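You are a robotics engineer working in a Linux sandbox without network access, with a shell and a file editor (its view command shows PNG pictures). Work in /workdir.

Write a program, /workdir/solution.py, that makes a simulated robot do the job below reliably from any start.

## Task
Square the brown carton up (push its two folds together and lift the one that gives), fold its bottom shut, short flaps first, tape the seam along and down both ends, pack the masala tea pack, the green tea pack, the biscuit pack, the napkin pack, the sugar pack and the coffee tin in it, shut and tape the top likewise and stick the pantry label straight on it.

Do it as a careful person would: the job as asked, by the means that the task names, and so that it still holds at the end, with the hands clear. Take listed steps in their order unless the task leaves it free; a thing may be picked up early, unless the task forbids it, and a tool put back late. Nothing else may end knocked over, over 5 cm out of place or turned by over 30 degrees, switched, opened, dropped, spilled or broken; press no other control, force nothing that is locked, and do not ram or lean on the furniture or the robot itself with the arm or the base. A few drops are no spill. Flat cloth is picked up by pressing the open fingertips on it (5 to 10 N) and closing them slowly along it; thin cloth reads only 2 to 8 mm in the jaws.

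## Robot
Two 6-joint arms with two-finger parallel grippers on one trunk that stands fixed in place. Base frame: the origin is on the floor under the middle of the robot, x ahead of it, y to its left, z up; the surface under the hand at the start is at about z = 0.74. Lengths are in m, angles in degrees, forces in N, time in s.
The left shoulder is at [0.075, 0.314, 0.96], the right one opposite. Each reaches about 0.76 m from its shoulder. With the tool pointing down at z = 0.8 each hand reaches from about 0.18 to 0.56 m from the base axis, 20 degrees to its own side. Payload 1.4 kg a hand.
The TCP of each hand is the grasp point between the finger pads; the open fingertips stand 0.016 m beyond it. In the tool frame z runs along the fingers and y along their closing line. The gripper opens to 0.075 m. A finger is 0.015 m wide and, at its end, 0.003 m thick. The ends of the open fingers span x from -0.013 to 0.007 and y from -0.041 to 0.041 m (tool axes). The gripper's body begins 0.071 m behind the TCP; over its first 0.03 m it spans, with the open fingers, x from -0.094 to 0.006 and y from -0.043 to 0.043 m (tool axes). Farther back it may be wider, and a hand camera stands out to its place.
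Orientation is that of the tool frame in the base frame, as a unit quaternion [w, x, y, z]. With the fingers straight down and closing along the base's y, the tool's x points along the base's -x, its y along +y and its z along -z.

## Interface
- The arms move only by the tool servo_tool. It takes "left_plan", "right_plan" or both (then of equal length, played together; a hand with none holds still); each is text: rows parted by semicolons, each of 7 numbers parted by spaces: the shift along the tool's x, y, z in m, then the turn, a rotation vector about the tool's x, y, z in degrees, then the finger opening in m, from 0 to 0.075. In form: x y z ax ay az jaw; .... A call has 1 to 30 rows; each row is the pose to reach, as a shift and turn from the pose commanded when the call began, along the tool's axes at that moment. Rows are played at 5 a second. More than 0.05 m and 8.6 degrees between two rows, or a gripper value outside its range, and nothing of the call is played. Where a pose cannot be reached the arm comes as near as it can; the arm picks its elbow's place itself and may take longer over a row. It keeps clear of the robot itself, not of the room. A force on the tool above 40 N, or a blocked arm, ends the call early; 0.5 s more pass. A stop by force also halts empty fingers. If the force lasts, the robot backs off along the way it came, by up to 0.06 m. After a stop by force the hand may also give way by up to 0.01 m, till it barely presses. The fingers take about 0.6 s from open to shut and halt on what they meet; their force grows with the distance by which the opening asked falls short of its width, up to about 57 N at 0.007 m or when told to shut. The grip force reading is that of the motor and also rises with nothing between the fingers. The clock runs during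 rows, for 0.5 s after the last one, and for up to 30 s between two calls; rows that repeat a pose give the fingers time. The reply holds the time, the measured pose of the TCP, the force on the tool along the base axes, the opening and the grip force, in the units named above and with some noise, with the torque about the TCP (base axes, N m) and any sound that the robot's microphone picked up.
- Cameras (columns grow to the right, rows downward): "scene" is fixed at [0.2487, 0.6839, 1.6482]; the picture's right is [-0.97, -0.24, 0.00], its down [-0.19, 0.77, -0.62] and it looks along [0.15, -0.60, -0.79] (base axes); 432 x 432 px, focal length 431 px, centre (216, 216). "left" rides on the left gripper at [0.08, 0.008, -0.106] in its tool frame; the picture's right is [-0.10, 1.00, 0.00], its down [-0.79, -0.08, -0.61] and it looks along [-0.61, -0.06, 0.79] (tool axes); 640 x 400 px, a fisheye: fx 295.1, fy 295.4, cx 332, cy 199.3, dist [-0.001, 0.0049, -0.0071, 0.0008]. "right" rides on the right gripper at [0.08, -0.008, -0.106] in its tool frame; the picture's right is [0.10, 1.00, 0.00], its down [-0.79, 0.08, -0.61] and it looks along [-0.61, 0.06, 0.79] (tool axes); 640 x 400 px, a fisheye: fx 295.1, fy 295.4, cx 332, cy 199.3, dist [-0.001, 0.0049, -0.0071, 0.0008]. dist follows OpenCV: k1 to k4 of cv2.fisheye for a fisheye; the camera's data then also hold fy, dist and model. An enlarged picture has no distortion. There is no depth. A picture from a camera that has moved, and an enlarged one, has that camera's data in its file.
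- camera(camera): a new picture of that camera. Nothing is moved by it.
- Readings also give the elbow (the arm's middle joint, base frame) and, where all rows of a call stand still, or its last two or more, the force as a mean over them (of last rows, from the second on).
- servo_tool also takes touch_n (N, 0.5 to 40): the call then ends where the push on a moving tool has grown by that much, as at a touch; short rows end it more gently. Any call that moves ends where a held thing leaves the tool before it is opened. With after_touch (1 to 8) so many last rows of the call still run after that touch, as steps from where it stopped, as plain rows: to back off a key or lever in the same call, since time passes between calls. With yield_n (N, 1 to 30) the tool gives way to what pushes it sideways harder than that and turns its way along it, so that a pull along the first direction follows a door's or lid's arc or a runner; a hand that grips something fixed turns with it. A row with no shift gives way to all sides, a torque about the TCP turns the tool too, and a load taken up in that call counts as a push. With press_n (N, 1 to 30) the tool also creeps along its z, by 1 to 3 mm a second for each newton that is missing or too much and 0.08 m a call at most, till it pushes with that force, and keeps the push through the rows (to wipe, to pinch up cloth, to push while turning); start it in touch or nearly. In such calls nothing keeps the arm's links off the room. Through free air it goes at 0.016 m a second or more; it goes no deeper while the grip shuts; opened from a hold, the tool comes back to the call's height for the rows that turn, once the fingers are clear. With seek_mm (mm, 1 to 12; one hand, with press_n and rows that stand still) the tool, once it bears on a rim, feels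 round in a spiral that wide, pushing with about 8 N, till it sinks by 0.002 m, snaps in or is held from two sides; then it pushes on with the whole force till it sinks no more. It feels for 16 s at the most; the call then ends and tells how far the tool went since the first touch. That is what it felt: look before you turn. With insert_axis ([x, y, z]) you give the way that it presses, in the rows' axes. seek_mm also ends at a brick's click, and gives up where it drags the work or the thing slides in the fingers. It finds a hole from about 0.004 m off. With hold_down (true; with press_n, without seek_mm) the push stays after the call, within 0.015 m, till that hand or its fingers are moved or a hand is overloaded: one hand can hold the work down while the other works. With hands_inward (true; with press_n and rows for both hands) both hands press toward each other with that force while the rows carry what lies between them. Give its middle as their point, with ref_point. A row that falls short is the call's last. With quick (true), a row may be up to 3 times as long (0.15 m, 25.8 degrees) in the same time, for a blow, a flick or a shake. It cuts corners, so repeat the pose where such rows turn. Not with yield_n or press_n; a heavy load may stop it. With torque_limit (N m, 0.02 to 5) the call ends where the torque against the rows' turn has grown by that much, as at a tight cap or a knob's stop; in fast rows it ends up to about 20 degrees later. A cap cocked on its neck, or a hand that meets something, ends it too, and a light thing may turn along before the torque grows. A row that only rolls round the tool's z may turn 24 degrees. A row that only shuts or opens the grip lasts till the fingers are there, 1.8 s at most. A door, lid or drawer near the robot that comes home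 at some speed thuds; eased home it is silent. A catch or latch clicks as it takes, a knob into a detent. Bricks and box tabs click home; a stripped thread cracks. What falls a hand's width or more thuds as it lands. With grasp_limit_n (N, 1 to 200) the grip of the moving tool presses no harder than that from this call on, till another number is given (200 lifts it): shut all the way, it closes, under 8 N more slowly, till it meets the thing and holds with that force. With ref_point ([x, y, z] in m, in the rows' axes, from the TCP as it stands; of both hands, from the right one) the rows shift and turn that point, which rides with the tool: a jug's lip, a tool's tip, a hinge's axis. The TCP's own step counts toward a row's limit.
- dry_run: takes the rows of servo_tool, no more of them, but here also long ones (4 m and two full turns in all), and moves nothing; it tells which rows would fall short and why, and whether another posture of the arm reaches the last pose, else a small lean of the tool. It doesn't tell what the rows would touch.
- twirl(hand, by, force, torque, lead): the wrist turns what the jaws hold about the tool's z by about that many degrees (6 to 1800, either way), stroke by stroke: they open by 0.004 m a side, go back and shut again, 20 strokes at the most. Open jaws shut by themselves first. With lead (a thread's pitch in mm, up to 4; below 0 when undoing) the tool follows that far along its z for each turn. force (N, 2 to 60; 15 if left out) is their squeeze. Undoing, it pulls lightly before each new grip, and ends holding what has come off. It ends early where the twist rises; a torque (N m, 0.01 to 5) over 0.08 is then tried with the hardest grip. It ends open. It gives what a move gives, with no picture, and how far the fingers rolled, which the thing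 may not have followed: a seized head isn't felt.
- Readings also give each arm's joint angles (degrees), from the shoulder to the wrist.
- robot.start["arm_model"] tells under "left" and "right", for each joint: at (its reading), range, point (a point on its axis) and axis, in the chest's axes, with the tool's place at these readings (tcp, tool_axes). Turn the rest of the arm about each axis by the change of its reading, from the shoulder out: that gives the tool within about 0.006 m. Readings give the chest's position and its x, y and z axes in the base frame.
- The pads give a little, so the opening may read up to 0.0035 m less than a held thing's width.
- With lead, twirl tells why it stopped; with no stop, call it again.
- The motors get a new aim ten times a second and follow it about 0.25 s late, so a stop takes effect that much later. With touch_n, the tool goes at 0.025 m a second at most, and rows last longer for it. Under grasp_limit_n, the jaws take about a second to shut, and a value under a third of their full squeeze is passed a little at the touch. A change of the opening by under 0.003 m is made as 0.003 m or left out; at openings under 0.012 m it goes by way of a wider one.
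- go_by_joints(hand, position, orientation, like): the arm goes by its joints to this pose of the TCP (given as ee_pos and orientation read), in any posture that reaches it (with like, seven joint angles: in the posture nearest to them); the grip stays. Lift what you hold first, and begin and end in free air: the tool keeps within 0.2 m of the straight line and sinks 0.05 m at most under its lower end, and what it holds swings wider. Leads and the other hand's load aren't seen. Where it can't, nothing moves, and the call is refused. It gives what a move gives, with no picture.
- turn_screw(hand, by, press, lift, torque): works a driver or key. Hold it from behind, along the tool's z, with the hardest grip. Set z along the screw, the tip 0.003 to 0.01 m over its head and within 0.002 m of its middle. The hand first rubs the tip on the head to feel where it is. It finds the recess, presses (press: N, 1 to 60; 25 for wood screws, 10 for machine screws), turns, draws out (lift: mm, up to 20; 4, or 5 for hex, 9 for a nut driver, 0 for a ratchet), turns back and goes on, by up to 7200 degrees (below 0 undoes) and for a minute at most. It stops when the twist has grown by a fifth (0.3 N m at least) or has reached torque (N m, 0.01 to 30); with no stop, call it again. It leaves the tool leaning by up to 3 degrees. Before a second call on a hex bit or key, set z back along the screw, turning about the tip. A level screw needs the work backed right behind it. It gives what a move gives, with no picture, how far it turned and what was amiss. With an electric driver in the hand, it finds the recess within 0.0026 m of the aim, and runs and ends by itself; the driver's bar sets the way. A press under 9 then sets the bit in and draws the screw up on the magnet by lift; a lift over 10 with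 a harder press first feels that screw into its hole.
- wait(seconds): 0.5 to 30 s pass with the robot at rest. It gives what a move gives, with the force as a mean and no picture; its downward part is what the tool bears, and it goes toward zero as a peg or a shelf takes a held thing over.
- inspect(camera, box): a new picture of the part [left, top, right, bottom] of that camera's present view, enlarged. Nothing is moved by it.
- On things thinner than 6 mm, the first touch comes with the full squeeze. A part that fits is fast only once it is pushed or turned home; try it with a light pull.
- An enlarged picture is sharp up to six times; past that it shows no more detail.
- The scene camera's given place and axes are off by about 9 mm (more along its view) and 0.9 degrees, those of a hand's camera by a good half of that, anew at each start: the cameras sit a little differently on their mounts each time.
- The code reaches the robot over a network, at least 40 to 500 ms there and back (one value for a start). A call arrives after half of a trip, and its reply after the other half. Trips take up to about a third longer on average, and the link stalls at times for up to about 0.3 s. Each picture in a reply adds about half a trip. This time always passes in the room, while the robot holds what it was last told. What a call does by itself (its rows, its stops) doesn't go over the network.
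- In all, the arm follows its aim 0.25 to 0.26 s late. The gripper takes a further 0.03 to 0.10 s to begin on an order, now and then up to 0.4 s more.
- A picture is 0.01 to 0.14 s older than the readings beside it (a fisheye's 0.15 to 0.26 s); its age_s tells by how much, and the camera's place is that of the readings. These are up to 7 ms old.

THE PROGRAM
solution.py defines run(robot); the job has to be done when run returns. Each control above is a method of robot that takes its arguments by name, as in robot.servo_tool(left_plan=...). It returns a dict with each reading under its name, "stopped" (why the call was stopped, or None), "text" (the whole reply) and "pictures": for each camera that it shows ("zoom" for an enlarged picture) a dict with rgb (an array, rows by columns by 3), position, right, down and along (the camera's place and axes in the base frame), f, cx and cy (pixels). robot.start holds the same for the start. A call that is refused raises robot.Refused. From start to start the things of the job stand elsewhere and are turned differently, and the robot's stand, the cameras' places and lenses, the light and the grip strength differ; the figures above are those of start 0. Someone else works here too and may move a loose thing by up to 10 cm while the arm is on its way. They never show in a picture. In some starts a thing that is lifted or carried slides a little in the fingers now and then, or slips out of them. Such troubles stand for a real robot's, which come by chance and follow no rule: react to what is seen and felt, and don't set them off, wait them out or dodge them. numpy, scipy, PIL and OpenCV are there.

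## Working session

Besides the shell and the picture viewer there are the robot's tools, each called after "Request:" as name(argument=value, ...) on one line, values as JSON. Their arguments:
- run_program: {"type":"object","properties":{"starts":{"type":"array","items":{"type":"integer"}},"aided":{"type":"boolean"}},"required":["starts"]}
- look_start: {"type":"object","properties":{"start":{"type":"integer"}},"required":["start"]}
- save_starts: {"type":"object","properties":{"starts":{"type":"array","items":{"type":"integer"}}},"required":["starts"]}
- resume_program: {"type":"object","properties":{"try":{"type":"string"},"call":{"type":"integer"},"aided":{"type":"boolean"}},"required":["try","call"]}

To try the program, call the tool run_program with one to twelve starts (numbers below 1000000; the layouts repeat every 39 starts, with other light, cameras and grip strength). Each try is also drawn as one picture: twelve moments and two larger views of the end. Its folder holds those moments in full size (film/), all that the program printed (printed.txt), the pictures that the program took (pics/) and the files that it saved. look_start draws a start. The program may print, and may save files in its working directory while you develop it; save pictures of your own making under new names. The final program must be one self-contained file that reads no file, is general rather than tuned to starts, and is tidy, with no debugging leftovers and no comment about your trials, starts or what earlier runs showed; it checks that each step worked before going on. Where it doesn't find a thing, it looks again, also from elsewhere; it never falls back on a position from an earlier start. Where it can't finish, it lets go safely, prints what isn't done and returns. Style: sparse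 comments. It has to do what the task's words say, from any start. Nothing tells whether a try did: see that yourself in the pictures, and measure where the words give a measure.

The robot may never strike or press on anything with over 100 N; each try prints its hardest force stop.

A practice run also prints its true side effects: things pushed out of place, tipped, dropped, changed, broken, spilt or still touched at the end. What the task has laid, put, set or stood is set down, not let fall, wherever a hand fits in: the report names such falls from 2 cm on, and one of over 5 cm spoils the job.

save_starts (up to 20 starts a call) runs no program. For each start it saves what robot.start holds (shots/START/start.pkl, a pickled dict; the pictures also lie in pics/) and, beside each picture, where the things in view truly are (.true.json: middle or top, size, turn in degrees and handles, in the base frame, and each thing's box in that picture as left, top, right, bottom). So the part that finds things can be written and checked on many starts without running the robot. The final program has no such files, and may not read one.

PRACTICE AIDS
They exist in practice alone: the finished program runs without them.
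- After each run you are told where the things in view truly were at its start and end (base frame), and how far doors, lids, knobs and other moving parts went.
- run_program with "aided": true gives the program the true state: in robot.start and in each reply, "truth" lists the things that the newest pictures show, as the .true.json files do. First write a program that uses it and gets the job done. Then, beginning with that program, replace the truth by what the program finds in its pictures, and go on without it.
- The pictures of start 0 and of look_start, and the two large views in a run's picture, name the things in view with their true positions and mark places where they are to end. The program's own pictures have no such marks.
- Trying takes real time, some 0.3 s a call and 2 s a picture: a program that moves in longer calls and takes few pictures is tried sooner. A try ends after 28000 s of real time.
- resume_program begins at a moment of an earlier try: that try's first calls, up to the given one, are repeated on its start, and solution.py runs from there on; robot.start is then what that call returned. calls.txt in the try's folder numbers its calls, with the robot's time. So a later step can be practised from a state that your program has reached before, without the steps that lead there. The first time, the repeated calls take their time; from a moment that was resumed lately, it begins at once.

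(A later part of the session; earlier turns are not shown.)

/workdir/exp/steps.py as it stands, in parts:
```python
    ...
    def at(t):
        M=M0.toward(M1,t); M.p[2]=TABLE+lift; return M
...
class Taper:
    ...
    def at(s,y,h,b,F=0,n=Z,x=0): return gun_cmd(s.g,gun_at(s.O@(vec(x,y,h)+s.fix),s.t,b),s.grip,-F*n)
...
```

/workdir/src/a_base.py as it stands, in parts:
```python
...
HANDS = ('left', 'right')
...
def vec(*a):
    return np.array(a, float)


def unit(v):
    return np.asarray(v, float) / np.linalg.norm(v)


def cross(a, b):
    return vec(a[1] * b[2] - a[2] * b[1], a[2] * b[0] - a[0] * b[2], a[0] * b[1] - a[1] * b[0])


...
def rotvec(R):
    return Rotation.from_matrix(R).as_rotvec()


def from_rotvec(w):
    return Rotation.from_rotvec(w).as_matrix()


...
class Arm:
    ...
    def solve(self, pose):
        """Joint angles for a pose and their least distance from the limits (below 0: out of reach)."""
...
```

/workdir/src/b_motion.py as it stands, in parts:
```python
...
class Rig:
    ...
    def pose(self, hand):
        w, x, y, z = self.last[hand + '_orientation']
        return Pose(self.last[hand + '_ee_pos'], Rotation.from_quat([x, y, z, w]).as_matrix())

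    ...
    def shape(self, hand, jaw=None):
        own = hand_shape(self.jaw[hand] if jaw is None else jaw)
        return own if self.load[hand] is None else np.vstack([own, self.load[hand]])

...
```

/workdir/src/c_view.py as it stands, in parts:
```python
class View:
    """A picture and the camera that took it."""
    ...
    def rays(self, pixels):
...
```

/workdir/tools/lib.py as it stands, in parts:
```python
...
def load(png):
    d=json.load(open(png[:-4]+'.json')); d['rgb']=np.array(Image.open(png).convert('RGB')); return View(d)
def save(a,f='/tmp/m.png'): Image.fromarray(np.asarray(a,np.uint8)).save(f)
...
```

```bash
cd /workdir && cat src/d_carton.py src/g_flaps.py exp/dev.py exp/steps.py exp/e36.py tools/lib.py
```

```text
LONG, WIDE, HIGH, FLAP, CARD = 0.2535, 0.1735, 0.101, 0.085, 0.0035
SIDES = ('near', 'far', 'left', 'right')


class Carton:
    """A standing carton. Its frame is at the middle of the upper rim, with y along the long walls."""

    def __init__(self, pose, skew=0.0, flaps=None):
        self.pose, self.skew = pose, skew
        self.flaps = dict.fromkeys(SIDES, 0.0) | (flaps or {})

    def hinge(self, side):
        """The middle of a wall's rim, the outward direction and half the wall's length."""
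        across = self.pose.R @ rot(Z, self.skew) @ X
        along = self.pose.R[:, 1]
        s = 1 if side in ('far', 'left') else -1
        if side in ('near', 'far'):
            return self.pose.p + s * WIDE / 2 * across, s * self.pose.R[:, 0], LONG / 2
        return self.pose.p + s * LONG / 2 * along, s * cross(Z, across), WIDE / 2

    def boxes(self, but=None):
        boxes = []
        for side in SIDES:
            middle, out, half = self.hinge(side)
            height = (middle[2] - TABLE) / 2
            boxes.append((Pose(middle - height * Z, frame(Z, x=out)), vec(0.003, half, height)))
            a = self.flaps[side]
            up = cosd(a) * Z - sind(a) * out
            if side != but:
                boxes.append((Pose(middle + FLAP / 2 * up, frame(up, y=cross(Z, out))), vec(0.003, half, FLAP / 2)))
        return boxes


CREASED = 48
FINGERS = finger_points(0.0)
LEANS = np.array([rot(Z, az) @ rot(Y, -tilt) @ frame(-Z, x=-X) @ rot(Z, roll)
                  for az in range(-90, 91, 15) for tilt in range(10, 71, 10) for roll in range(-150, 151, 15)])


def ramp_of(R, out):
    """Slope of the shut fingers' underside, from the tip inward, and the point on it that meets a flap's edge."""
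    p = FINGERS @ R.T
    depth = p @ (cosd(30) * Z + sind(30) * out)
    tip, back = p[depth[:6].argmin()], p[18 + depth[18:24].argmin()]
    inward, up = (tip - back) @ out, back[2] - tip[2]
    if math.hypot(inward, up) < 0.027:
        return 90.0, None
    return math.degrees(math.atan2(up, inward)) % 360, tip + (back - tip) * 0.02 / math.hypot(inward, up)


def on_flap(hinge, out, R, a):
    """The hand's pose and its point of touch with the flap folded by a: first on its edge, then on its face."""
    up, face = cosd(a) * Z - sind(a) * out, sind(a) * Z + cosd(a) * out
    slope, point = ramp_of(R, out)
    if a < 90 - slope:
        touch = hinge + FLAP * up
        return Pose(touch - point, R), touch
    touch = hinge + 0.062 * up + CARD / 2 * face
    return against(touch, face, R), touch


def against(point, normal, R):
    """The pose in which the shut fingertips touch a face at this point."""
    p = FINGERS[:6] @ R.T
    return Pose(point - p[(p @ normal).argmin()], R)


def ease(rig, hand, pose, boxes, others=(), shape=hand_shape(0.0)):
    """0 for a pose well within reach and clear of everything, less for a tight one."""
    q, reach = rig.arm[hand].solve(pose)
    if reach < 4:
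        return -99
    balls = rig.arm[hand].balls(q, shape)
    room = min([gap(balls[18:], boxes + FRAME)] + [gap_between(balls, b) - 0.01 for b in others])
    return min(reach - 15, 0) + 1000 * min(room - 0.018, 0)


def plan_crease(rig, hand, carton, side):
    """The place on the hinge and the hand's axes for pressing a flap over by its edge."""
    middle, out, half = carton.hinge(side)
    along, boxes, arm = cross(Z, out), carton.boxes(but=side), rig.arm[hand]
    options = []
    for R in LEANS:
        slope = ramp_of(R, out)[0]
        if 25 < slope < 58 and arm.margin(on_flap(middle + 0.03 * Z, out, R, 0)[0]) > 6:
            give = arm.give(on_flap(middle, out, R, 0)[0], cosd(slope) * Z + sind(slope) * out)
            for shift in (0, -0.03, 0.03):
                hinge = middle + shift * along
                score = min(ease(rig, hand, on_flap(hinge, out, R, a)[0], boxes) for a in (0, CREASED))
                options.append((score - abs(slope - 42) / 2 - 100 * abs(shift) - 15000 * half * give, hinge, R))
    if not options:
        raise Failed(f'the {side} flap is out of reach')
    return max(options, key=lambda o: o[0])


def plan_stop(rig, hand, carton, side, aim, others):
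    """A pose in which the hand backs this wall, as nearly opposite the aim as may be."""
    middle, out, half = carton.hinge(side)
    along, boxes = cross(Z, out), carton.boxes()
    wanted = (aim - middle) @ along
    options = []
    for shift in np.clip(wanted + vec(0, -0.03, 0.03, -0.06, 0.06), 0.025 - half, half - 0.025):
        point = middle + shift * along - 0.022 * Z + CARD / 2 * out
        for R in LEANS[LEANS[:, :, 2] @ out < 0.1][::2]:
            pose = against(point, out, R)
            options.append((ease(rig, hand, pose, boxes, others) - 150 * abs(shift - wanted) - 3 * R[2, 2], pose, point))
    return max(options, key=lambda o: o[0])


def crease_flap(rig, carton, side, hand):
    """One hand breaks the flap's crease by pressing on its edge while the other backs the opposite wall."""
    other = HANDS[hand == 'left']
    score, hinge, R = plan_crease(rig, hand, carton, side)
    _, out, half = carton.hinge(side)
    slope = ramp_of(R, out)[0]

    def at(a, moment=0.0, lift=0.0):
        pose, touch = on_flap(hinge + lift * Z, out, R, a)
        lean = slope - np.interp(a, (15, CREASED), (3, 15))
        force = 2 * half * moment / (FLAP * sind(lean + a)) * (cosd(lean) * Z + sind(lean) * out)
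        return rig.arm[hand].braced(pose, [(touch, force)]), force @ out

    pusher = [rig.arm[hand].balls(rig.arm[hand].solve(at(a)[0])[0], hand_shape(0.0)) for a in (0, CREASED)]
    s2, stop, point = plan_stop(rig, other, carton, SIDES[SIDES.index(side) ^ 1], hinge, pusher)
    print('fold', side, round(score), Pose(hinge, R), round(slope), 'stop', round(s2), stop)
    rig.travel(hand, rig.home[hand], carton.boxes(), jaw=0.0)
    rig.travel(other, stop.shifted(-0.02 * out), carton.boxes(), jaw=0.0)
    rig.travel(hand, at(0, lift=0.03)[0], carton.boxes())
    rig.move(**{hand: at(0)[0], other: stop}, speed=0.06)
    for a, moment in ((0, 1.0), (12, 2.8), (30, 2.6), (CREASED, 2.0)):
        pose, push = at(a, moment)
        rig.move(**{hand: pose, other: rig.arm[other].braced(stop, [(point, -max(push - 2.0, 0) * out)])}, speed=0.06); a and rp(rig,a)
    rig.move(**{hand: [at(30)[0], at(10, lift=0.035)[0]], other: [stop, stop.shifted(-0.02 * out)]}, speed=0.08)
    carton.flaps[side] = CREASED / 2


def leaning(carton, hand, tilt, lean):
    """Fingers closing across the carton, the hand tilted to its own side and leaning toward the robot."""
    s = 1 if hand == 'left' else -1
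    return carton.pose.R @ rot(Y, -lean) @ rot(X, -s * tilt) @ frame(-Z, x=s * Y)


def press_flaps(rig, carton, sides, end, hold):
    """Both hands press a pair of creased flaps down and keep them there till the folds have set."""
    def at(hand, a, moment=0.0, lift=0.0):
        side = sides[hand == 'right']
        middle, out, half = carton.hinge(side)
        short = side in ('left', 'right')
        middle = middle + (0 if short else 0.045 if hand == 'left' else -0.045) * carton.pose.R[:, 1]
        up, face = cosd(a) * Z - sind(a) * out, sind(a) * Z + cosd(a) * out
        touch = middle + 0.064 * up + CARD / 2 * face + lift * Z
        pose = against(touch, face, leaning(carton, hand, 30 if short else 42, 12))
        return rig.arm[hand].braced(pose, [(touch, 2 * half * moment / 0.064 * face)])

    def both(*steps, speed=0.06):
        return rig.move(**{h: [at(h, *step) for step in steps] for h in HANDS}, speed=speed)

    for hand in HANDS:
        rig.travel(hand, at(hand, 0, 0, 0.01), carton.boxes(), jaw=0.0)
    for a in [a for a in (25, 45, 65, 90, 115) if a < end] + [end]:
        both((a, np.interp(a, (25, 60), (0.3, 1.5)))); rp(rig,a)
    rig.last = rig.robot.wait(seconds=hold)
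    both((end - 25,), (end - 50,), (45, 0, 0.01), (30, 0, 0.04), speed=0.08)
    carton.flaps.update(dict.fromkeys(sides, end - 45))


import pickle, os
def show(g, tag='', hands=HANDS):
    for h in hands:
        p = g.pose(h); c = g.cmd[h]
        print(f"{tag} t={g.last['clock']} {h[0]} at {np.round(p.p,3).tolist()} off {np.round((p.p-c.p)*1000).astype(int).tolist()} {np.round(np.degrees(rotvec(p.R@c.R.T)),1).tolist()} F {np.round(g.force(h)).astype(int).tolist()} w {g.width(h)} q {np.round(g.joints(h)).astype(int).tolist()}", (g.ended or '')[:60])
def truth(r):
    t = r.get('truth') or []
    if isinstance(t, dict): t = t.get('things', t)
    return {x['name']: x for x in t}
def down(yaw=0, tilt=0, az=0):
    return rot(np.cross(rot(Z,az)@X, Z), tilt) @ rot(Z, yaw) @ frame(-Z, x=-X)

def extra(r):
    return [l for l in r['text'].split('\n') if not any(l.startswith(k) for k in ('clock','left_','right_','chest','left joints','right joints'))]
SEEN={}
def state(g, cam=None, tag=''):
    r = g.robot.camera(camera=cam) if cam else g.last
    T = truth(r); SEEN.update(T)
    c = T.get('brown carton')
    s = f"{tag} C {c['centre']} yaw {c['yaw']} tilt {c['tilt']}" if c else tag
    for n,t in sorted(T.items()):
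        if 'now' in t and 'carton' in n: s += ' ' + ''.join(w[0] for w in n.split()[2:]) + f"={t['now']:.0f}"
    print(s)
    return T
def keep(g, name, **kw):
    pickle.dump(dict(cmd={h:(g.cmd[h].p,g.cmd[h].R) for h in HANDS}, jaw=g.jaw, clock=g.last['clock'], **kw), open(f'/workdir/exp/{name}.pkl','wb'))
def gun_truth(T):
    t=T['red tape gun']; R=rot(Z,t['yaw'])
    return Pose(np.array(t['centre'])+R@vec(0.037,0.0095,0),R)
def gun_grip(alpha,flip,x=-0.115,z=-0.002):
    a=math.radians(alpha)
    return Pose([x,-0.027,z],frame(vec(math.sin(a),0,-math.cos(a)),y=Y*flip))
def gstate(g,cam='scene',tag=''):
    r=g.robot.camera(camera=cam); t=truth(r).get('red tape gun')
    if t: print(tag,'gun',t['centre'],t['yaw'],t['tilt'],t['handles'],'in tool',np.round(g.pose('right').inv()@np.array([t['centre'],t['handles'][0]]),3).tolist())
    else: print(tag,'gun unseen')
    return truth(r)
def zoom(g,cam,point,half,V=None):
    V = V or (View(g.robot.start['pictures'][cam]) if cam=='scene' and cam in g.robot.start['pictures'] else View(g.look(cam)))
    c=V.project(point); r=max(half*V.f[0]/np.linalg.norm(point-V.pose.p),20); H,W=V.rgb.shape[:2]
    r=min(r,H/2-1); c=np.clip(c,r,[W-r-1,H-r-1])
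    return g.robot.inspect(camera=cam,box=[int(c[0]-r),int(c[1]-r),int(c[0]+r),int(c[1]+r)])
def gun_full(g,T):
    t=T['red tape gun']; c,h=np.array(t['centre']),np.array(t['handles'][0])
    gy=g.pose('right').R[:,1]
    d=c-h
    gy=gy*np.sign(gy@d) if abs(gy@d)>0.006 else gy
    e=unit(d); n=unit(gy-e*(e@gy)); a=math.atan2(0.0175,0.093)
    gx=e*math.cos(a)-n*math.sin(a); gy=e*math.sin(a)+n*math.cos(a)
    R=np.column_stack([gx,gy,np.cross(gx,gy)])
    return Pose(c+R@vec(0.037,0.0095,0),R)
def inhand(g,tag='',cam=None):
    T=truth(g.robot.camera(camera=cam) if cam else g.last)
    if 'red tape gun' not in T: print(tag,'unseen'); return
    G=gun_full(g,T); P=G.inv()@g.pose('right')
    print(tag,'tcp in gun',np.round(P.p,3).tolist(),'alpha',round(math.degrees(math.atan2(P.R[0,2],-P.R[2,2])),1),'skew',round(math.degrees(math.asin(P.R[0,1])),1),'roller',np.round(G@vec(0.1045,-0.058,0),3).tolist(), 'gripF',g.last['right_grasp_force'])
    return P
ROLLER=vec(0.1045,-0.058,0)
def gun_at(roller,t,beta):
    b=math.radians(beta)
    gx=-math.cos(b)*Z-math.sin(b)*t; gy=-math.cos(b)*t+math.sin(b)*Z
    R=np.column_stack([gx,gy,np.cross(gx,gy)])
    return Pose(roller-R@ROLLER,R)
def gun_cmd(g,G,grip,push=0*Z):
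    return g.arm['right'].braced(G@grip,[(G@vec(-0.01,-0.015,0),-4.2*Z),(G@ROLLER,-push)])
import glob
def readlog(f):
    out=[]
    with open(f,'rb') as h:
        while True:
            try: out.append(pickle.load(h))
            except EOFError: return out
def _plain(v):
    if isinstance(v,Pose): return ('POSE',v.p,v.R)
    if isinstance(v,dict): return {k:_plain(x) for k,x in v.items()}
    return v
def _rich(v):
    if isinstance(v,tuple) and len(v)==3 and isinstance(v[0],str) and v[0]=='POSE': return Pose(v[1],v[2])
    if isinstance(v,dict): return {k:_rich(x) for k,x in v.items()}
    return v
_Rig=Rig
class Rig(_Rig):
    def __init__(self,robot):
        super().__init__(robot)
        self.mem={}
        s=robot.start
        if s.get('clock'):
            best=(1e9,None)
            for f in sorted(glob.glob('/workdir/runs/*/log.pkl'),reverse=True)[:40]:
                for e in readlog(f):
                    d=abs(e[1]['clock']-s['clock'])*0.003+np.abs(np.array(e[1]['right_ee_pos']+e[1]['left_ee_pos'])-(s['right_ee_pos']+s['left_ee_pos'])).max()
                    if d<best[0]-1e-4: best=(d,e)
                if best[0]<0.001: break
            d,e=best
            if d>0.002: print('RESUME MISMATCH',d)
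            if d<0.03: self.cmd={h:Pose(*e[0][h]) for h in HANDS}
            self.jaw=e[3]; self.mem=_rich(e[4]) if len(e)>4 else {}
    def play(self,*a,**k):
        r=super().play(*a,**k)
        with open('log.pkl','ab') as f: pickle.dump((dict((h,(self.cmd[h].p,self.cmd[h].R)) for h in HANDS),{k:v for k,v in self.last.items() if k!='pictures'},k,self.jaw,_plain(self.mem)),f)
        return r

def take_gun(g,G,yaw=62,alpha=25):
    P = G@gun_grip(0,1,z=-0.009)
    g.move(right=[(P.shifted(0.08*Z),0.06),P,P,0.0,0.0,0.0])
    G2 = Pose(G.p+vec(-0.03,0,0),rot(Z,yaw))
    P2 = G2@gun_grip(0,1,z=-0.009)
    g.move(right=[P.shifted(0.03*Z),P2.shifted(0.03*Z),P2,0.06,0.06,P2.shifted(0.08*Z)],speed=0.08)
    up=P2.shifted(0.08*Z)
    G2=gun_truth(gstate(g,'right'))
    Q=G2@gun_grip(alpha,-1,x=-0.095,z=-0.011)
    g.move(right=[Pose(up.p,rot(Z,-90)@up.R),Q.shifted(0.06*Z),Q,Q])
    g.move(right=[0.0,0.0,0.0]); inhand(g,'  grip','right')
    g.move(right=[Q.shifted(0.15*Z)]*2,speed=0.08)
    return inhand(g,'  lift')
def start_no(): return int(os.getcwd().split('start')[-1])
def brief(T):
    c=T.get('brown carton'); s=f"C {c['centre']} y{c['yaw']:.0f} t{c['tilt']}" if c else ''
    for n,t in sorted(T.items()):
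        if 'now' in t and 'carton' in n: s += ' ' + ''.join(w[0] for w in n.split()[2:]) + f"={t['now']:.0f}"
    return s
def theta(T):
    for n in ('left','right'):
        if f'brown carton {n} wall' in T: return T[f'brown carton {n} wall']['now']
    return 180-T['brown carton back wall']['now']
def wall_frames(th):
    t=0.00175; c,s=math.cos(math.radians(th)),math.sin(math.radians(th))
    e=vec(0,-c,s); n=vec(0,s,c); a=vec(0,-0.125,t); b=vec(0,0.125,t)
    return dict(front=(vec(0,0,0),Z,None), right=(a+0.085*e-t*n,n,a), left=(b+0.085*e+t*n,-n,b+0.17*e), back=(vec(0,0,t)+0.17*e+t*Z,-Z,a+0.17*e))
def carton_pose(T):
    """(pose of the front wall's centre, theta) from whatever parts are seen"""
    def fit(th):
        W=wall_frames(th); A,B=[],[]
        for n,t in T.items():
            w=n.split()[2:]
            if not n.startswith('brown carton') or w==['inside']: continue
            if not w: A.append(0*Z); B.append(t['centre']); continue
            c,nn,pv=W[w[0]]
            if w[1]=='wall': A+=[c,pv]; B+=[t['centre'],t['pivot']]; continue
            d=X if w[1]=='top' else -X; a=math.radians(t['now']); p=c+0.0505*d
            A+=[p,p+0.0425*(math.cos(a)*d+math.sin(a)*nn)]; B+=[t['pivot'],t['centre']]
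        A,B=np.array(A),np.array(B); R=Rotation.align_vectors(B-B.mean(0),A-A.mean(0))[0].as_matrix()
        P=Pose(B.mean(0)-R@A.mean(0),R); return P,np.abs(P@A-B).max()
    try: th=theta(T)
    except KeyError: th=min(np.arange(60,110,1.0),key=lambda a:fit(a)[1])
    return fit(th)[0],th
def carton_mid(T):
    P,th=carton_pose(T); W=wall_frames(th); return Pose(P@((W['left'][0]+W['right'][0])/2),P.R),th
def flaps(T):
    return ' '.join(''.join(w[0] for w in n.split()[2:4])+f"={t['now']:.0f}" for n,t in sorted(T.items()) if n.endswith('flap') and abs(t['now'])>1.5)
def cstate(T):
    try: M,th=carton_mid(T)
    except Exception as e: return 'unseen'
    return f"M {np.round(M.p,3).tolist()} rv {np.round(np.degrees(rotvec(M.R))).astype(int).tolist()} th {th:.0f} {flaps(T)}"

def rep(g,tag,cam=None):
    T=truth(g.robot.camera(camera=cam) if cam else g.last)
    print(tag,np.round(g.force('left')).astype(int).tolist(),np.round(g.force('right')).astype(int).tolist(),brief(T),(g.ended or '')[:70])
    return T
def square(g,C):
    POKE=vec(-0.003,-OPEN/2,0.016)
    def stop(y,z,tilt=-35):
        R = C.R @ rot(X, tilt) @ down()
        return Pose(C @ vec(0,y,z) - 0.016*R[:,2], R)
    def poke(y,z,tilt=18,F=0,d=None):
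        R = C.R @ rot(X, tilt) @ down(); p=C@vec(0,y,z)
        d=unit(vec(0,y-0.125,z) if d is None else d)
        return g.arm['right'].braced(Pose(p-R@POKE,R),[(p,F*C.R@d)])
    tip=lambda: C.inv()@(g.pose('right')@POKE)
    def arc(a,F,dy=0):
        ca,sa = math.cos(math.radians(a)), math.sin(math.radians(a))
        return poke(dy-0.17*ca,z0+0.004+0.17*sa,18+min(a,100)/5,F,vec(0,-0.25-0.17*ca,0.17*sa) if a<=100 else vec(0,-0.1,1))
    g.move(left=(stop(0.133,0.10),0), right=(poke(-0.315,0.10),OPEN))
    g.look('scene')
    g.move(left=stop(0.133,0.02), right=poke(-0.315,0.02))
    g.move(left=stop(0.133,-0.007), right=poke(-0.315,-0.007), speed=0.04)
    z0=tip()[2]-0.0008
    for h in (0.010,0.008,0.012,0.006):
        g.move(right=poke(-0.315,z0+h+0.002), speed=0.03); e=tip()[2]-z0-h
        g.move(right=poke(-0.262,z0+h+0.002-e), speed=0.04)
        y0=tip()[1]; print('z0',z0,'e',e,'tip',tip(),g.force('right'))
        g.move(right=[poke(y0,z0+h+0.008,18,9),arc(12,13,y0+0.17),arc(30,11,y0+0.17),arc(45,7,y0+0.17)], speed=0.06); T=rep(g,'pop'); print(tip())
        if theta(T)>10: break
        g.move(right=[poke(y0,z0+h+0.008,18,2),poke(-0.315,z0+h+0.008)],speed=0.08)
    else: raise SystemExit
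    dy=y0+0.17
    g.move(right=[arc(a,F,dy) for a,F in ((65,4),(85,4),(100,4),(102,7))], speed=0.08); rep(g,'100')
    g.move(left=stop(0.22,0.1,-45))
    g.move(right=[arc(a,7,dy) for a in (120,135,138)], speed=0.08); rep(g,135)
    g.move(right=[arc(a,1,dy) for a in (135,120,105,92)], speed=0.08)
    g.move(right=g.cmd['right'].shifted(vec(0,-0.03,0.06)), speed=0.08)
    return rep(g,'free','scene')
def clamp(g,h,M,phi,gap=0,F=0,gam=40,flip=1):
    s=1 if h=='left' else -1
    u=rot(Y,phi)@Z
    R=M.R@frame(-(math.cos(math.radians(gam))*s*Y+math.sin(math.radians(gam))*u),x=flip*u)
    p=M@(s*(0.127+gap)*Y)
    return g.arm[h].braced(Pose(p-R@vec(0.007 if flip>0 else -0.011,0,0.016),R),[(p,s*F*M.R[:,1]-0.06*F*Z)])
def must(g,*a,**k):
    if g.move(*a,**k): show(g,'STOP'); raise SystemExit(g.ended)
def turn(g,M0,M1,by=90,lift=0.175,F=7):
    both=lambda f,**k: must(g,**{h:f(h) for h in HANDS},**k)
    def at(t):
        M=M0.toward(M1,t); M.p[2]=TABLE+lift; return M
    A={}
    for h in HANDS:
        m,a,gam,flip=max((g.arm[h].margin(clamp(g,h,M0,a,0.02,0,gam,flip),clamp(g,h,M0,a,0,F,gam,flip),*[clamp(g,h,at(t),a+by*t,0,F,gam,flip) for t in (0.3,0.6,1)],clamp(g,h,M1,a+by,0.02,0,gam,flip)),a,gam,flip) for a in np.arange(-30,16,5)-by/2 for gam in (32,40) for flip in (1,-1))
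        A[h]=a,gam,flip; print(h,round(m),a,gam,flip)
    c=lambda h,M,t,gap=0,F=0: clamp(g,h,M,A[h][0]+by*t,gap,F,*A[h][1:])
    both(lambda h:[(clamp(g,h,M0.shifted(0.1*Z),-20,0.05,0,60,A[h][2]),OPEN),c(h,M0,0,0.02)])
    both(lambda h:[c(h,M0,0),c(h,M0,0,0,F)],speed=0.04); rep(g,'clamp')
    both(lambda h:[c(h,at(0),0,0,F)],speed=0.08); rep(g,'up')
    both(lambda h:[c(h,at(t),t,0,F) for t in np.linspace(0,1,10)],speed=0.08,spin=30); rep(g,'turned','scene')
    both(lambda h:[c(h,M1,1,0,F)]*2,speed=0.05); rep(g,'down')
    both(lambda h:[c(h,M1,1),c(h,M1,1,0.02),clamp(g,h,M1.shifted(0.08*Z),0,0.08,0,55,A[h][2])],speed=0.08)
    return rep(g,'free','scene')
def tips(jaw):
    return np.array([[x,s*(jaw/2+t),0.016] for x in (-0.011,0.007) for s in (1,-1) for t in (0,0.003)])
def clamp2(g,h,M,gam,phi,roll,jaw,gap=0,F=0):
    s=1 if h=='left' else -1
    u=rot(Y,phi)@Z
    R=M.R@frame(-(math.cos(math.radians(gam))*s*Y+math.sin(math.radians(gam))*u),x=u)@rot(Z,s*roll)
    P=tips(jaw)@R.T; d=P@(-s*M.R[:,1]); c=P[d>d.max()-0.0005].mean(0)
    p=M@(s*(0.1285+gap)*Y)
    return g.arm[h].braced(Pose(p-c,R),[(p,s*F*M.R[:,1])])
def rep2(g,tag,cam=None):
    T=truth(g.robot.camera(camera=cam) if cam else g.last)
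    print(tag,'d',round(np.linalg.norm(g.pose('left').p-g.pose('right').p),4),*[f"F{np.round(g.force(h)).astype(int).tolist()}" for h in HANDS],cstate(T),(g.ended or '')[:50]); return T
def stand(T):
    """frame at the middle of the upper opening, z up, y along the long walls (left)"""
    M,th=carton_mid(T); y=M.R[:,1]*np.sign(M.R[1,1]); R=frame(Z,y=y)
    return Pose(M.p+0.0505*Z,R),th
def finger(p,out,tilt,side=1,lean=0):
    """closed tip at p; hand leans toward `out`; side=1: camera toward out"""
    z=-math.cos(math.radians(tilt))*Z-math.sin(math.radians(tilt))*out
    R=rot(Y,-lean)@frame(z,x=side*out); return Pose(p-R@vec(-0.003,0,0.016),R)
def rp(g,tag,cam=None):
    T=truth(g.robot.camera(camera=cam) if cam else g.last)
    print(tag,*[f"{h[0]} F{np.round(g.force(h)).astype(int).tolist()}" for h in HANDS if np.linalg.norm(g.force(h))>2.5],cstate(T),(g.ended or '')[:50]); return T
HOME={'left':Pose([0.29,0.42,1.0],rot(Y,-15)@down()),'right':Pose([0.29,-0.47,1.0],rot(Y,-15)@down())}
def true_carton(T,old=None,end='bottom'):
    M,th=carton_mid(T); y=M.R[:,1]*np.sign(M.R[1,1]); O=Pose(M.p+0.0505*Z,frame(Z,y=y))
    e=M.R@vec(0,-cosd(th),sind(th)); e=O.R.T@e; e*=np.sign(e[0])
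    C=Carton(O,math.degrees(math.atan2(e[1],e[0])),old.flaps if old else None)
    for n,t in T.items():
        if n.endswith(end+' flap'):
            C.flaps[min(SIDES,key=lambda s:np.linalg.norm(C.hinge(s)[0]-t['pivot']))]=t['now']
    return C
def gun_shape(grip):
    B=np.array([(0,0,0,0.058),(0.06,-0.04,0,0.035),(0.1045,-0.058,0.015,0.016),(0.1045,-0.058,-0.015,0.016),(-0.12,-0.027,0,0.02),(-0.17,-0.027,0,0.02)])
    return np.c_[grip.inv()@B[:,:3],B[:,3]]
def tstate(g,tag,cam=None):
    T=truth(g.robot.camera(camera=cam) if cam else g.last); O=g.mem['C']
    ex={n:{k:v for k,v in t.items() if k not in('name','box')} for n,t in T.items() if 'tape' in n and 'gun' not in n}
    r=np.round(1000*(O.inv()@(gun_full(g,T)@ROLLER))).astype(int).tolist() if 'red tape gun' in T else None
    print(tag,'roller',r,'F',np.round(g.force('right')).astype(int).tolist(),cstate(T),ex or '',[v for k,v in g.last.items() if 'sound' in k or 'heard' in k] or '',(g.ended or '')[:50])
class Taper:
    def __init__(s,g):
        s.g=g; s.O=g.mem['C']; s.grip=g.mem['grip']; s.t=s.O.R[:,1]; s.fix=g.mem.get('fix',0*Z); g.load['right']=gun_shape(s.grip)
    def at(s,y,h,b,F=0,n=Z,x=0): return gun_cmd(s.g,gun_at(s.O@(vec(x,y,h)+s.fix),s.t,b),s.grip,-F*n)
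    def roller(s): return s.O.inv()@(s.g.pose('right')@s.grip.inv()@ROLLER)
    def go(s,tag,*way,speed=0.04,free=(1,1,1),cam=None):
        must(s.g,right=[s.at(*w) for w in way],speed=speed)
        e=vec(0,*way[-1][:2])-s.roller(); s.fix=s.fix+0.6*e*np.array(free); s.g.mem['fix']=s.fix
        tstate(s.g,f'{tag} read {np.round(1000*s.roller()).astype(int).tolist()}',cam)
def run(robot):
    g = Rig(robot); rng=np.random.default_rng(1); out=[]
    boxes=[(Pose([0.5,0,0.75]),vec(0.4,0.7,0.05)),(Pose([0.85,0,0.9]),vec(0.25,0.7,0.3))]
    CAM=Pose([0.08,0,-0.106],frame(vec(-0.61,0,0.79),x=Y))
    def snap(h):
        r=robot.camera(camera=h); p=r['pictures'][h]
        out.append((h,{k:v for k,v in r.items() if k not in('pictures',)},p,(g.cmd[h].p,g.cmd[h].R)))
    for h in HANDS:
        o=HANDS[h=='left']; s=1 if h=='left' else -1
        g.travel(o,Pose([0.22,-s*0.52,0.98],rot(Z,-s*40)@down()),boxes[:1],jaw=0.04)
        snap('scene') if 0 else None
        Q=[]
        while len(Q)<26:
            R=LEANS[rng.integers(len(LEANS))]; P=Pose([rng.uniform(.25,.56),s*rng.uniform(-.15,.3),rng.uniform(.84,1.02)],R)
            q,m=g.arm[h].solve(P); c=P@CAM
            if m<8 or g.room(h,q,boxes)<0.025: continue
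            aim=unit(vec(0.55,0.05,0.8)-c.p)
            if aim@c.R[:,2]<cosd(35): continue
            Q.append((q,P))
        q=g.joints(h)
        while Q:
            k=min(range(len(Q)),key=lambda i:np.abs(Q[i][0]-q).max()); q,P=Q.pop(k)
            try: g.travel(h,P,boxes,jaw=0.04,speed=0.24)
            except Failed: continue
            snap(h)
    r=robot.camera(camera='scene'); out.append(('scene',{k:v for k,v in r.items() if k!='pictures'},r['pictures']['scene'],None))
    pickle.dump((robot.start,out),open('cal.pkl','wb'))
import glob,json,sys,pickle,os
from PIL import Image
src=''.join(open(f).read() for f in sorted(glob.glob('/workdir/src/*.py')))+open('/workdir/exp/dev.py').read()
exec(compile(src,'lib','exec'))
def load(png):
    d=json.load(open(png[:-4]+'.json')); d['rgb']=np.array(Image.open(png).convert('RGB')); return View(d)
def save(a,f='/tmp/m.png'): Image.fromarray(np.asarray(a,np.uint8)).save(f)
def lastrun(): return sorted(glob.glob('/workdir/runs/*'))[-1]
def truths(s):
    T={}
    for c in ['scene','right','left']:
        for t in json.load(open(f'/workdir/shots/{s}/pics/000_{c}.true.json'))['things']: T[t['name']]=t
    return T
def start(s): return pickle.load(open(f'/workdir/shots/{s}/start.pkl','rb'))
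S0=start(0)
ARM={h:Arm(S0['arm_model'][h],np.array(S0['chest position'])) for h in HANDS}
ITEMS=['masala tea pack','green tea pack','biscuit pack','napkin pack','sugar pack','coffee tin']
def carton0(s):
    T=truths(s)
    if 'brown carton' in T: c=T['brown carton']; return Pose([*c['centre'][:2],TABLE],rot(Z,c['yaw']+90))
    for n,off in (('left wall',(0,.04)),('back wall',(0,-.17))):
        t=T.get('brown carton '+n)
        if t:
            R=rot(Z,math.degrees(math.atan2(-t['axis'][1],-t['axis'][0]))); return Pose(vec(*t['centre'][:2],TABLE)-R@vec(*off,0),R)
```

```bash
cd /workdir && cat > /tmp/a.py <<'E'
import sys; sys.path.insert(0,'/workdir/tools')
from lib import *
S,out=pickle.load(open('/workdir/runs/073_start3/cal.pkl','rb'))
print(len(out))
h,r,p,c=out[3]
print({k:v for k,v in p.items() if k!='rgb'})
print({k:v for k,v in r.items() if k not in('truth','text')})
print(r['truth'][:3] if isinstance(r['truth'],list) else r['truth'])
print(json.dumps(S['arm_model']['right']))
E
python3 /tmp/a.py
```

```text
53
{'position': array([2.4840e-01, 2.0000e-04, 1.0888e+00]), 'right': array([ 0.0986,  0.9812, -0.1655]), 'down': array([0.7597, 0.0333, 0.6495]), 'along': array([ 0.6428, -0.1898, -0.7422]), 'f': 295.1, 'cx': 332.0, 'cy': 199.3, 'fy': 295.4, 'dist': array([-0.001 ,  0.0049, -0.0071,  0.0008]), 'model': 'fisheye', 'age_s': 0.215}
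{'stopped': None, 'taken': ''}
[{'name': 'masala tea pack', 'centre': [0.52, 0.28, 0.76], 'size': [0.085, 0.046, 0.04], 'yaw': -1.0, 'tilt': 0, 'foot_top_z': [0.74, 0.78]}, {'name': 'brown carton inside', 'top': [0.284, -0.015, 0.828], 'size': [0.238, 0.158], 'yaw': -93.0}, {'name': 'green tea pack', 'centre': [0.282, 0.382, 0.76], 'size': [0.085, 0.046, 0.04], 'yaw': -158.0, 'tilt': 0, 'foot_top_z': [0.74, 0.78]}]
{"at": [45.23, 19.16, 0.0, 86.96, 73.93, 90.21, 45.0], "range": [[-148.0, 173.0], [-88.0, 118.0], [0.0, 0.0], [2.0, 175.0], [-88.0, 88.0], [2.0, 178.0], [-118.0, 118.0]], "point": [[0.06, -0.3, -0.0409], [0.0741, -0.2858, 0.0], [0.0741, -0.2858, 0.0], [0.1351, -0.2243, 0.2494], [0.3126, -0.0453, 0.239], [0.3404, -0.0174, 0.165], [0.3126, -0.0455, 0.1297]], "axis": [[0.0, 0.0, 1.0], [-0.7099, 0.7043, 0.0], [0.0, 0.0, 0.0], [-0.7099, 0.7043, 0.0], [-0.7099, 0.7043, 0.0], [-0.7043, -0.7099, 0.0008], [0.002, -0.0032, -1.0]], "slides": [false, false, false, false, false, false, false], "tcp": [0.2689, -0.0461, -0.0014], "tool_axes": [[-1.0, -0.004, -0.002], [-0.004, 1.0, -0.0032], [0.002, -0.0032, -1.0]]}
```

```bash
cd /workdir && cat > /tmp/a.py <<'E'
import sys; sys.path.insert(0,'/workdir/tools')
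from lib import *
S,out=pickle.load(open('/workdir/runs/073_start3/cal.pkl','rb'))
ims=[out[k][2]['rgb'] for k in (3,12,30,44)]
save(np.vstack([np.hstack(ims[:2]),np.hstack(ims[2:])]))
E
python3 /tmp/a.py
```

```text
(no output)
```

View /tmp/m.png

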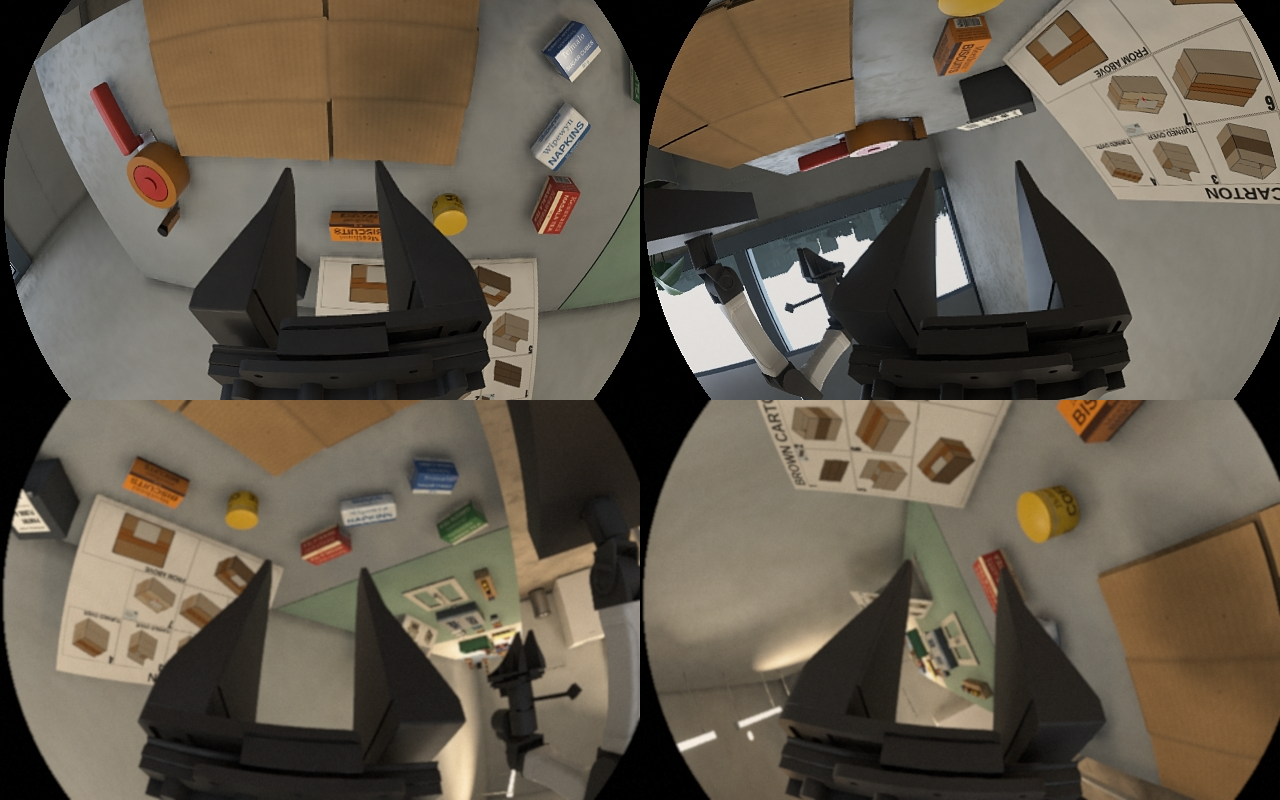

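```bash
cd /workdir && cat > tools/ba.py <<'E'
import sys; sys.path.insert(0,'/workdir/tools')
from lib import *
import scipy.sparse as sp, scipy.sparse.linalg as spl, time
run=sys.argv[1]
S,out=pickle.load(open(f'/workdir/runs/{run}/cal.pkl','rb'))
out=[o for o in out if o[0]!='scene']
V=[View(o[2]) for o in out]; H=[o[0] for o in out]
sift=cv2.SIFT_create(1500,contrastThreshold=0.02)
mask={}
for h in HANDS:
    st=np.array([v.rgb.max(2) for v,hh in zip(V,H) if hh==h]); m=(np.percentile(st,80,axis=0)>75).astype(np.uint8)
    mask[h]=cv2.erode(m,np.ones((9,9),np.uint8))*255
F=[]
for v,h in zip(V,H):
    gray=cv2.cvtColor(v.rgb,cv2.COLOR_RGB2GRAY)
    k,d=sift.detectAndCompute(gray,mask[h]); d=np.sqrt(d/d.sum(1,keepdims=True))
    px=np.array([p.pt for p in k])-0.25; F.append((px,d.astype(np.float32),v.rays(px)@v.pose.R))
print('feat',np.mean([len(f[0]) for f in F]))
parent={}
def find(a):
    while parent.setdefault(a,a)!=a: parent[a]=parent[parent[a]]; a=parent[a]
    return a
n=0
for i in range(len(V)):
    for j in range(i):
        s=F[i][1]@F[j][1].T; b=s.argmax(1); top=np.sort(s,1)[:,-2:]; d=np.sqrt(np.maximum(2-2*top,0))
        ok=(d[:,1]<0.8*d[:,0])&(s.argmax(0)[b]==np.arange(len(b))); a=np.nonzero(ok)[0]; b=b[a]
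        if len(a)<10: continue
        ra,rb=F[i][2][a],F[j][2][b]
        wa,wb=ra@V[i].pose.R.T,rb@V[j].pose.R.T; t=unit(V[j].pose.p-V[i].pose.p)
        ok=(np.abs(np.cross(wa,wb)@t)<0.2)&(ra[:,2]>.3)&(rb[:,2]>.3)
        a,b,ra,rb=a[ok],b[ok],ra[ok],rb[ok]
        if len(a)<10: continue
        E,m=cv2.findEssentialMat(ra[:,:2]/ra[:,2:],rb[:,:2]/rb[:,2:],np.eye(3),cv2.RANSAC,0.999,1.2/295)
        if m is None or m.sum()<10: continue
        n+=1
        for x,y in zip(a[m[:,0]>0],b[m[:,0]>0]): parent[find((i,x))]=find((j,y))
tr={}
for a in list(parent): tr.setdefault(find(a),[]).append(a)
tr=[t for t in tr.values() if len(t)>=3 and len({i for i,_ in t})==len(t)]
print('pairs',n,'tracks',len(tr))
ci=np.array([i for t in tr for i,_ in t]); pi=np.array([k for k,t in enumerate(tr) for _ in t]); ray=np.array([F[i][2][x] for t in tr for i,x in t])
P=np.array([v.pose.p for v in V]); R=np.array([v.pose.R for v in V]); P0,R0=P.copy(),R.copy()
def tri():
    w=np.einsum('nij,nj->ni',R[ci],ray); A=np.eye(3)-w[:,:,None]*w[:,None]
    M=np.zeros((len(tr),3,3)); b=np.zeros((len(tr),3)); np.add.at(M,pi,A); np.add.at(b,pi,np.einsum('nij,nj->ni',A,P[ci]))
    M+=1e-3*np.eye(3); b+=1e-3*vec(.6,0,.8)
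    return np.linalg.solve(M,b[...,None])[...,0]
Xp=tri()
def skew(v):
    K=np.zeros(v.shape[:-1]+(3,3)); K[...,0,1]=-v[...,2];K[...,0,2]=v[...,1];K[...,1,0]=v[...,2];K[...,1,2]=-v[...,0];K[...,2,0]=-v[...,1];K[...,2,1]=v[...,0]; return K
nc,npt=len(V),len(tr)
for it in range(40):
    d=Xp[pi]-P[ci]; L=np.linalg.norm(d,axis=1,keepdims=True); u=d/L
    w=np.einsum('nij,nj->ni',R[ci],ray); r=u-w; e=np.linalg.norm(r,axis=1)*295
    sc=max(20*0.8**it,0.7); W=295/np.sqrt(1+(e/sc)**2)/sc
    Ju=(np.eye(3)-u[:,:,None]*u[:,None])/L[:,:,None]
    blocks=np.concatenate([-Ju,skew(w),Ju],2)*W[:,None,None]
    cols=np.concatenate([6*ci[:,None]+np.arange(6),6*nc+3*pi[:,None]+np.arange(3)],1)
    J=sp.csr_matrix((blocks.ravel(),(np.repeat(np.arange(3*len(ci)),9),np.repeat(cols,3,0).ravel())),shape=(3*len(ci),6*nc+3*npt))
    pw=np.r_[np.tile([1/.02]*3+[1/.1]*3,nc),np.zeros(3*npt)]**2
    pr=np.r_[np.c_[P-P0,Rotation.from_matrix(R@R0.transpose(0,2,1)).as_rotvec()].ravel(),np.zeros(3*npt)]
    x=spl.spsolve((J.T@J+sp.diags(pw+np.r_[np.zeros(6*nc),np.full(3*npt,30.)])).tocsc(),-J.T@(r*W[:,None]).ravel()-pw*pr)
    c=x[:6*nc].reshape(-1,6); P+=c[:,:3]; R=Rotation.from_rotvec(c[:,3:]).as_matrix()@R; Xp+=x[6*nc:].reshape(-1,3)
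print('median',np.median(e),'inl',(e<1.5).mean())
cnt=np.bincount(ci[e<1.5],minlength=nc); print(cnt)
good=np.bincount(pi,e<1.5)>=4
pickle.dump(dict(P=P,R=R,P0=P0,R0=R0,H=H,cnt=cnt,X=Xp[good],cmd=[o[3] for o in out],obs=(ci[e<1.5],pi[e<1.5],ray[e<1.5],Xp)),open(f'/workdir/runs/{run}/ba.pkl','wb'))
for i in range(nc): print(H[i][0],cnt[i],np.round((P[i]-P0[i])*1000).astype(int),np.round(np.degrees(rotvec(R0[i].T@R[i])),1))
E
time python3 tools/ba.py 073_start3
```

```text
feat 612.5192307692307
pairs 1127 tracks 1463
median 0.31806958574251154 inl 0.8689088689088689
[138 153  65  85 204  87 167 170 159 174 176 167 107 126  89  63  66 134
  79 115 206  62 119 117 103 180 185 194 267 257 213  71 178 165 272 130
 240 159 231 165 191  85 153 131 134 122 189 143 150 183 169 140]
l 138 [ 3 -1  5] [ 1.3  0.3 -0.7]
l 153 [3 1 2] [0.9 1.  0.2]
l 65 [ 3 -2  0] [1.  1.2 0.1]
l 85 [ 4 -5  3] [ 1.4  1.1 -0.4]
l 204 [ 1 -2  2] [ 1.3 -0.1 -0.9]
l 87 [ 4 -3  2] [ 0.8 -0.5 -1.5]
l 167 [ 2 -1 -1] [ 0.9 -0.6  0.1]
l 170 [ 3  1 -1] [ 0.6 -0.5 -1. ]
l 159 [ 6  1 -1] [-0.4 -1.1 -0.3]
l 174 [ 3  1 -3] [-0.6 -1.  -0.9]
l 176 [ 4 -1 -2] [ 0.1 -1.3 -0.7]
l 167 [ 1 -3  1] [ 0.7 -0.4 -1.6]
l 107 [-1 -5 -1] [-0.3  0.1 -2.2]
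l 126 [ 0 -7  0] [-1.2  0.5 -2.1]
l 89 [ 2 -5  5] [-0.4 -0.1 -2.1]
l 63 [3 0 1] [ 0.9  0.6 -0.9]
l 66 [4 2 0] [ 1.   1.1 -0.2]
l 134 [ 4  1 -1] [ 0.8 -1.  -0. ]
l 79 [ 6 -1  0] [0.3 1.8 0.3]
l 115 [6 0 1] [0.4 1.8 0.2]
l 206 [8 2 3] [ 1.1  1.6 -1.5]
l 62 [ 1 -3  3] [ 0.8 -0.2 -1.5]
l 119 [ 0 -2 -1] [-1.2 -0.3 -1.5]
l 117 [ 3  1 -4] [-1.5 -0.4 -1.3]
l 103 [ 0 -1 -3] [-1.7  0.1 -0.9]
l 180 [ 9 -1 -3] [-1.7 -0.5 -0.2]
r 185 [ 1 -3  8] [-1.5  2.  -2.3]
r 194 [-4  2  8] [-1.1  1.9 -2.5]
r 267 [1 1 4] [-1.   2.1 -1.6]
r 257 [ 2 -1  6] [-0.7  2.4 -1.5]
r 213 [-4  6  3] [-1.2  1.3 -1.1]
r 71 [-6  3 -5] [-1.5  1.2 -0.4]
r 178 [-11  -2  -9] [-1.1  0.3 -0.5]
r 165 [ -6   0 -10] [-0.3  0.9  0.2]
r 272 [0 6 0] [-0.3  1.3 -0.3]
r 130 [3 3 0] [1.1 0.9 0.2]
r 240 [ 3  5 -1] [-0.3  1.4 -0.4]
r 159 [-1  3 -6] [-1.   1.4 -0.4]
r 231 [-1  6 -3] [-0.9  1.5 -0.6]
r 165 [-5  8  0] [-1.2  1.5 -1.3]
r 191 [-8  4 -4] [-1.5  0.7 -1.5]
r 85 [-13   1  -5] [-1.7  0.3 -1.4]
r 153 [-8  4  1] [-1.1 -0.1 -2.4]
r 131 [-6  2  3] [-0.5  0.1 -3. ]
r 134 [-7  1  1] [-0.2  0.1 -2.8]
r 122 [-7 -1 -2] [-0.5 -0.3 -2.3]
r 189 [-3  0 -5] [-0.7 -0.1 -1.7]
r 143 [ -7 -10  -9] [-0.5 -0.6 -0.9]
r 150 [-9  3  6] [-0.7  0.8 -2.9]
r 183 [ 5 -1  1] [-0.2  1.9 -0.1]
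r 169 [ 0 -3  5] [ 0.8  2.7 -2.2]
r 140 [ 4 -4 10] [-0.1  2.2 -0.9]
real	0m51.738s
user	1m7.050s
sys	0m1.520s
```

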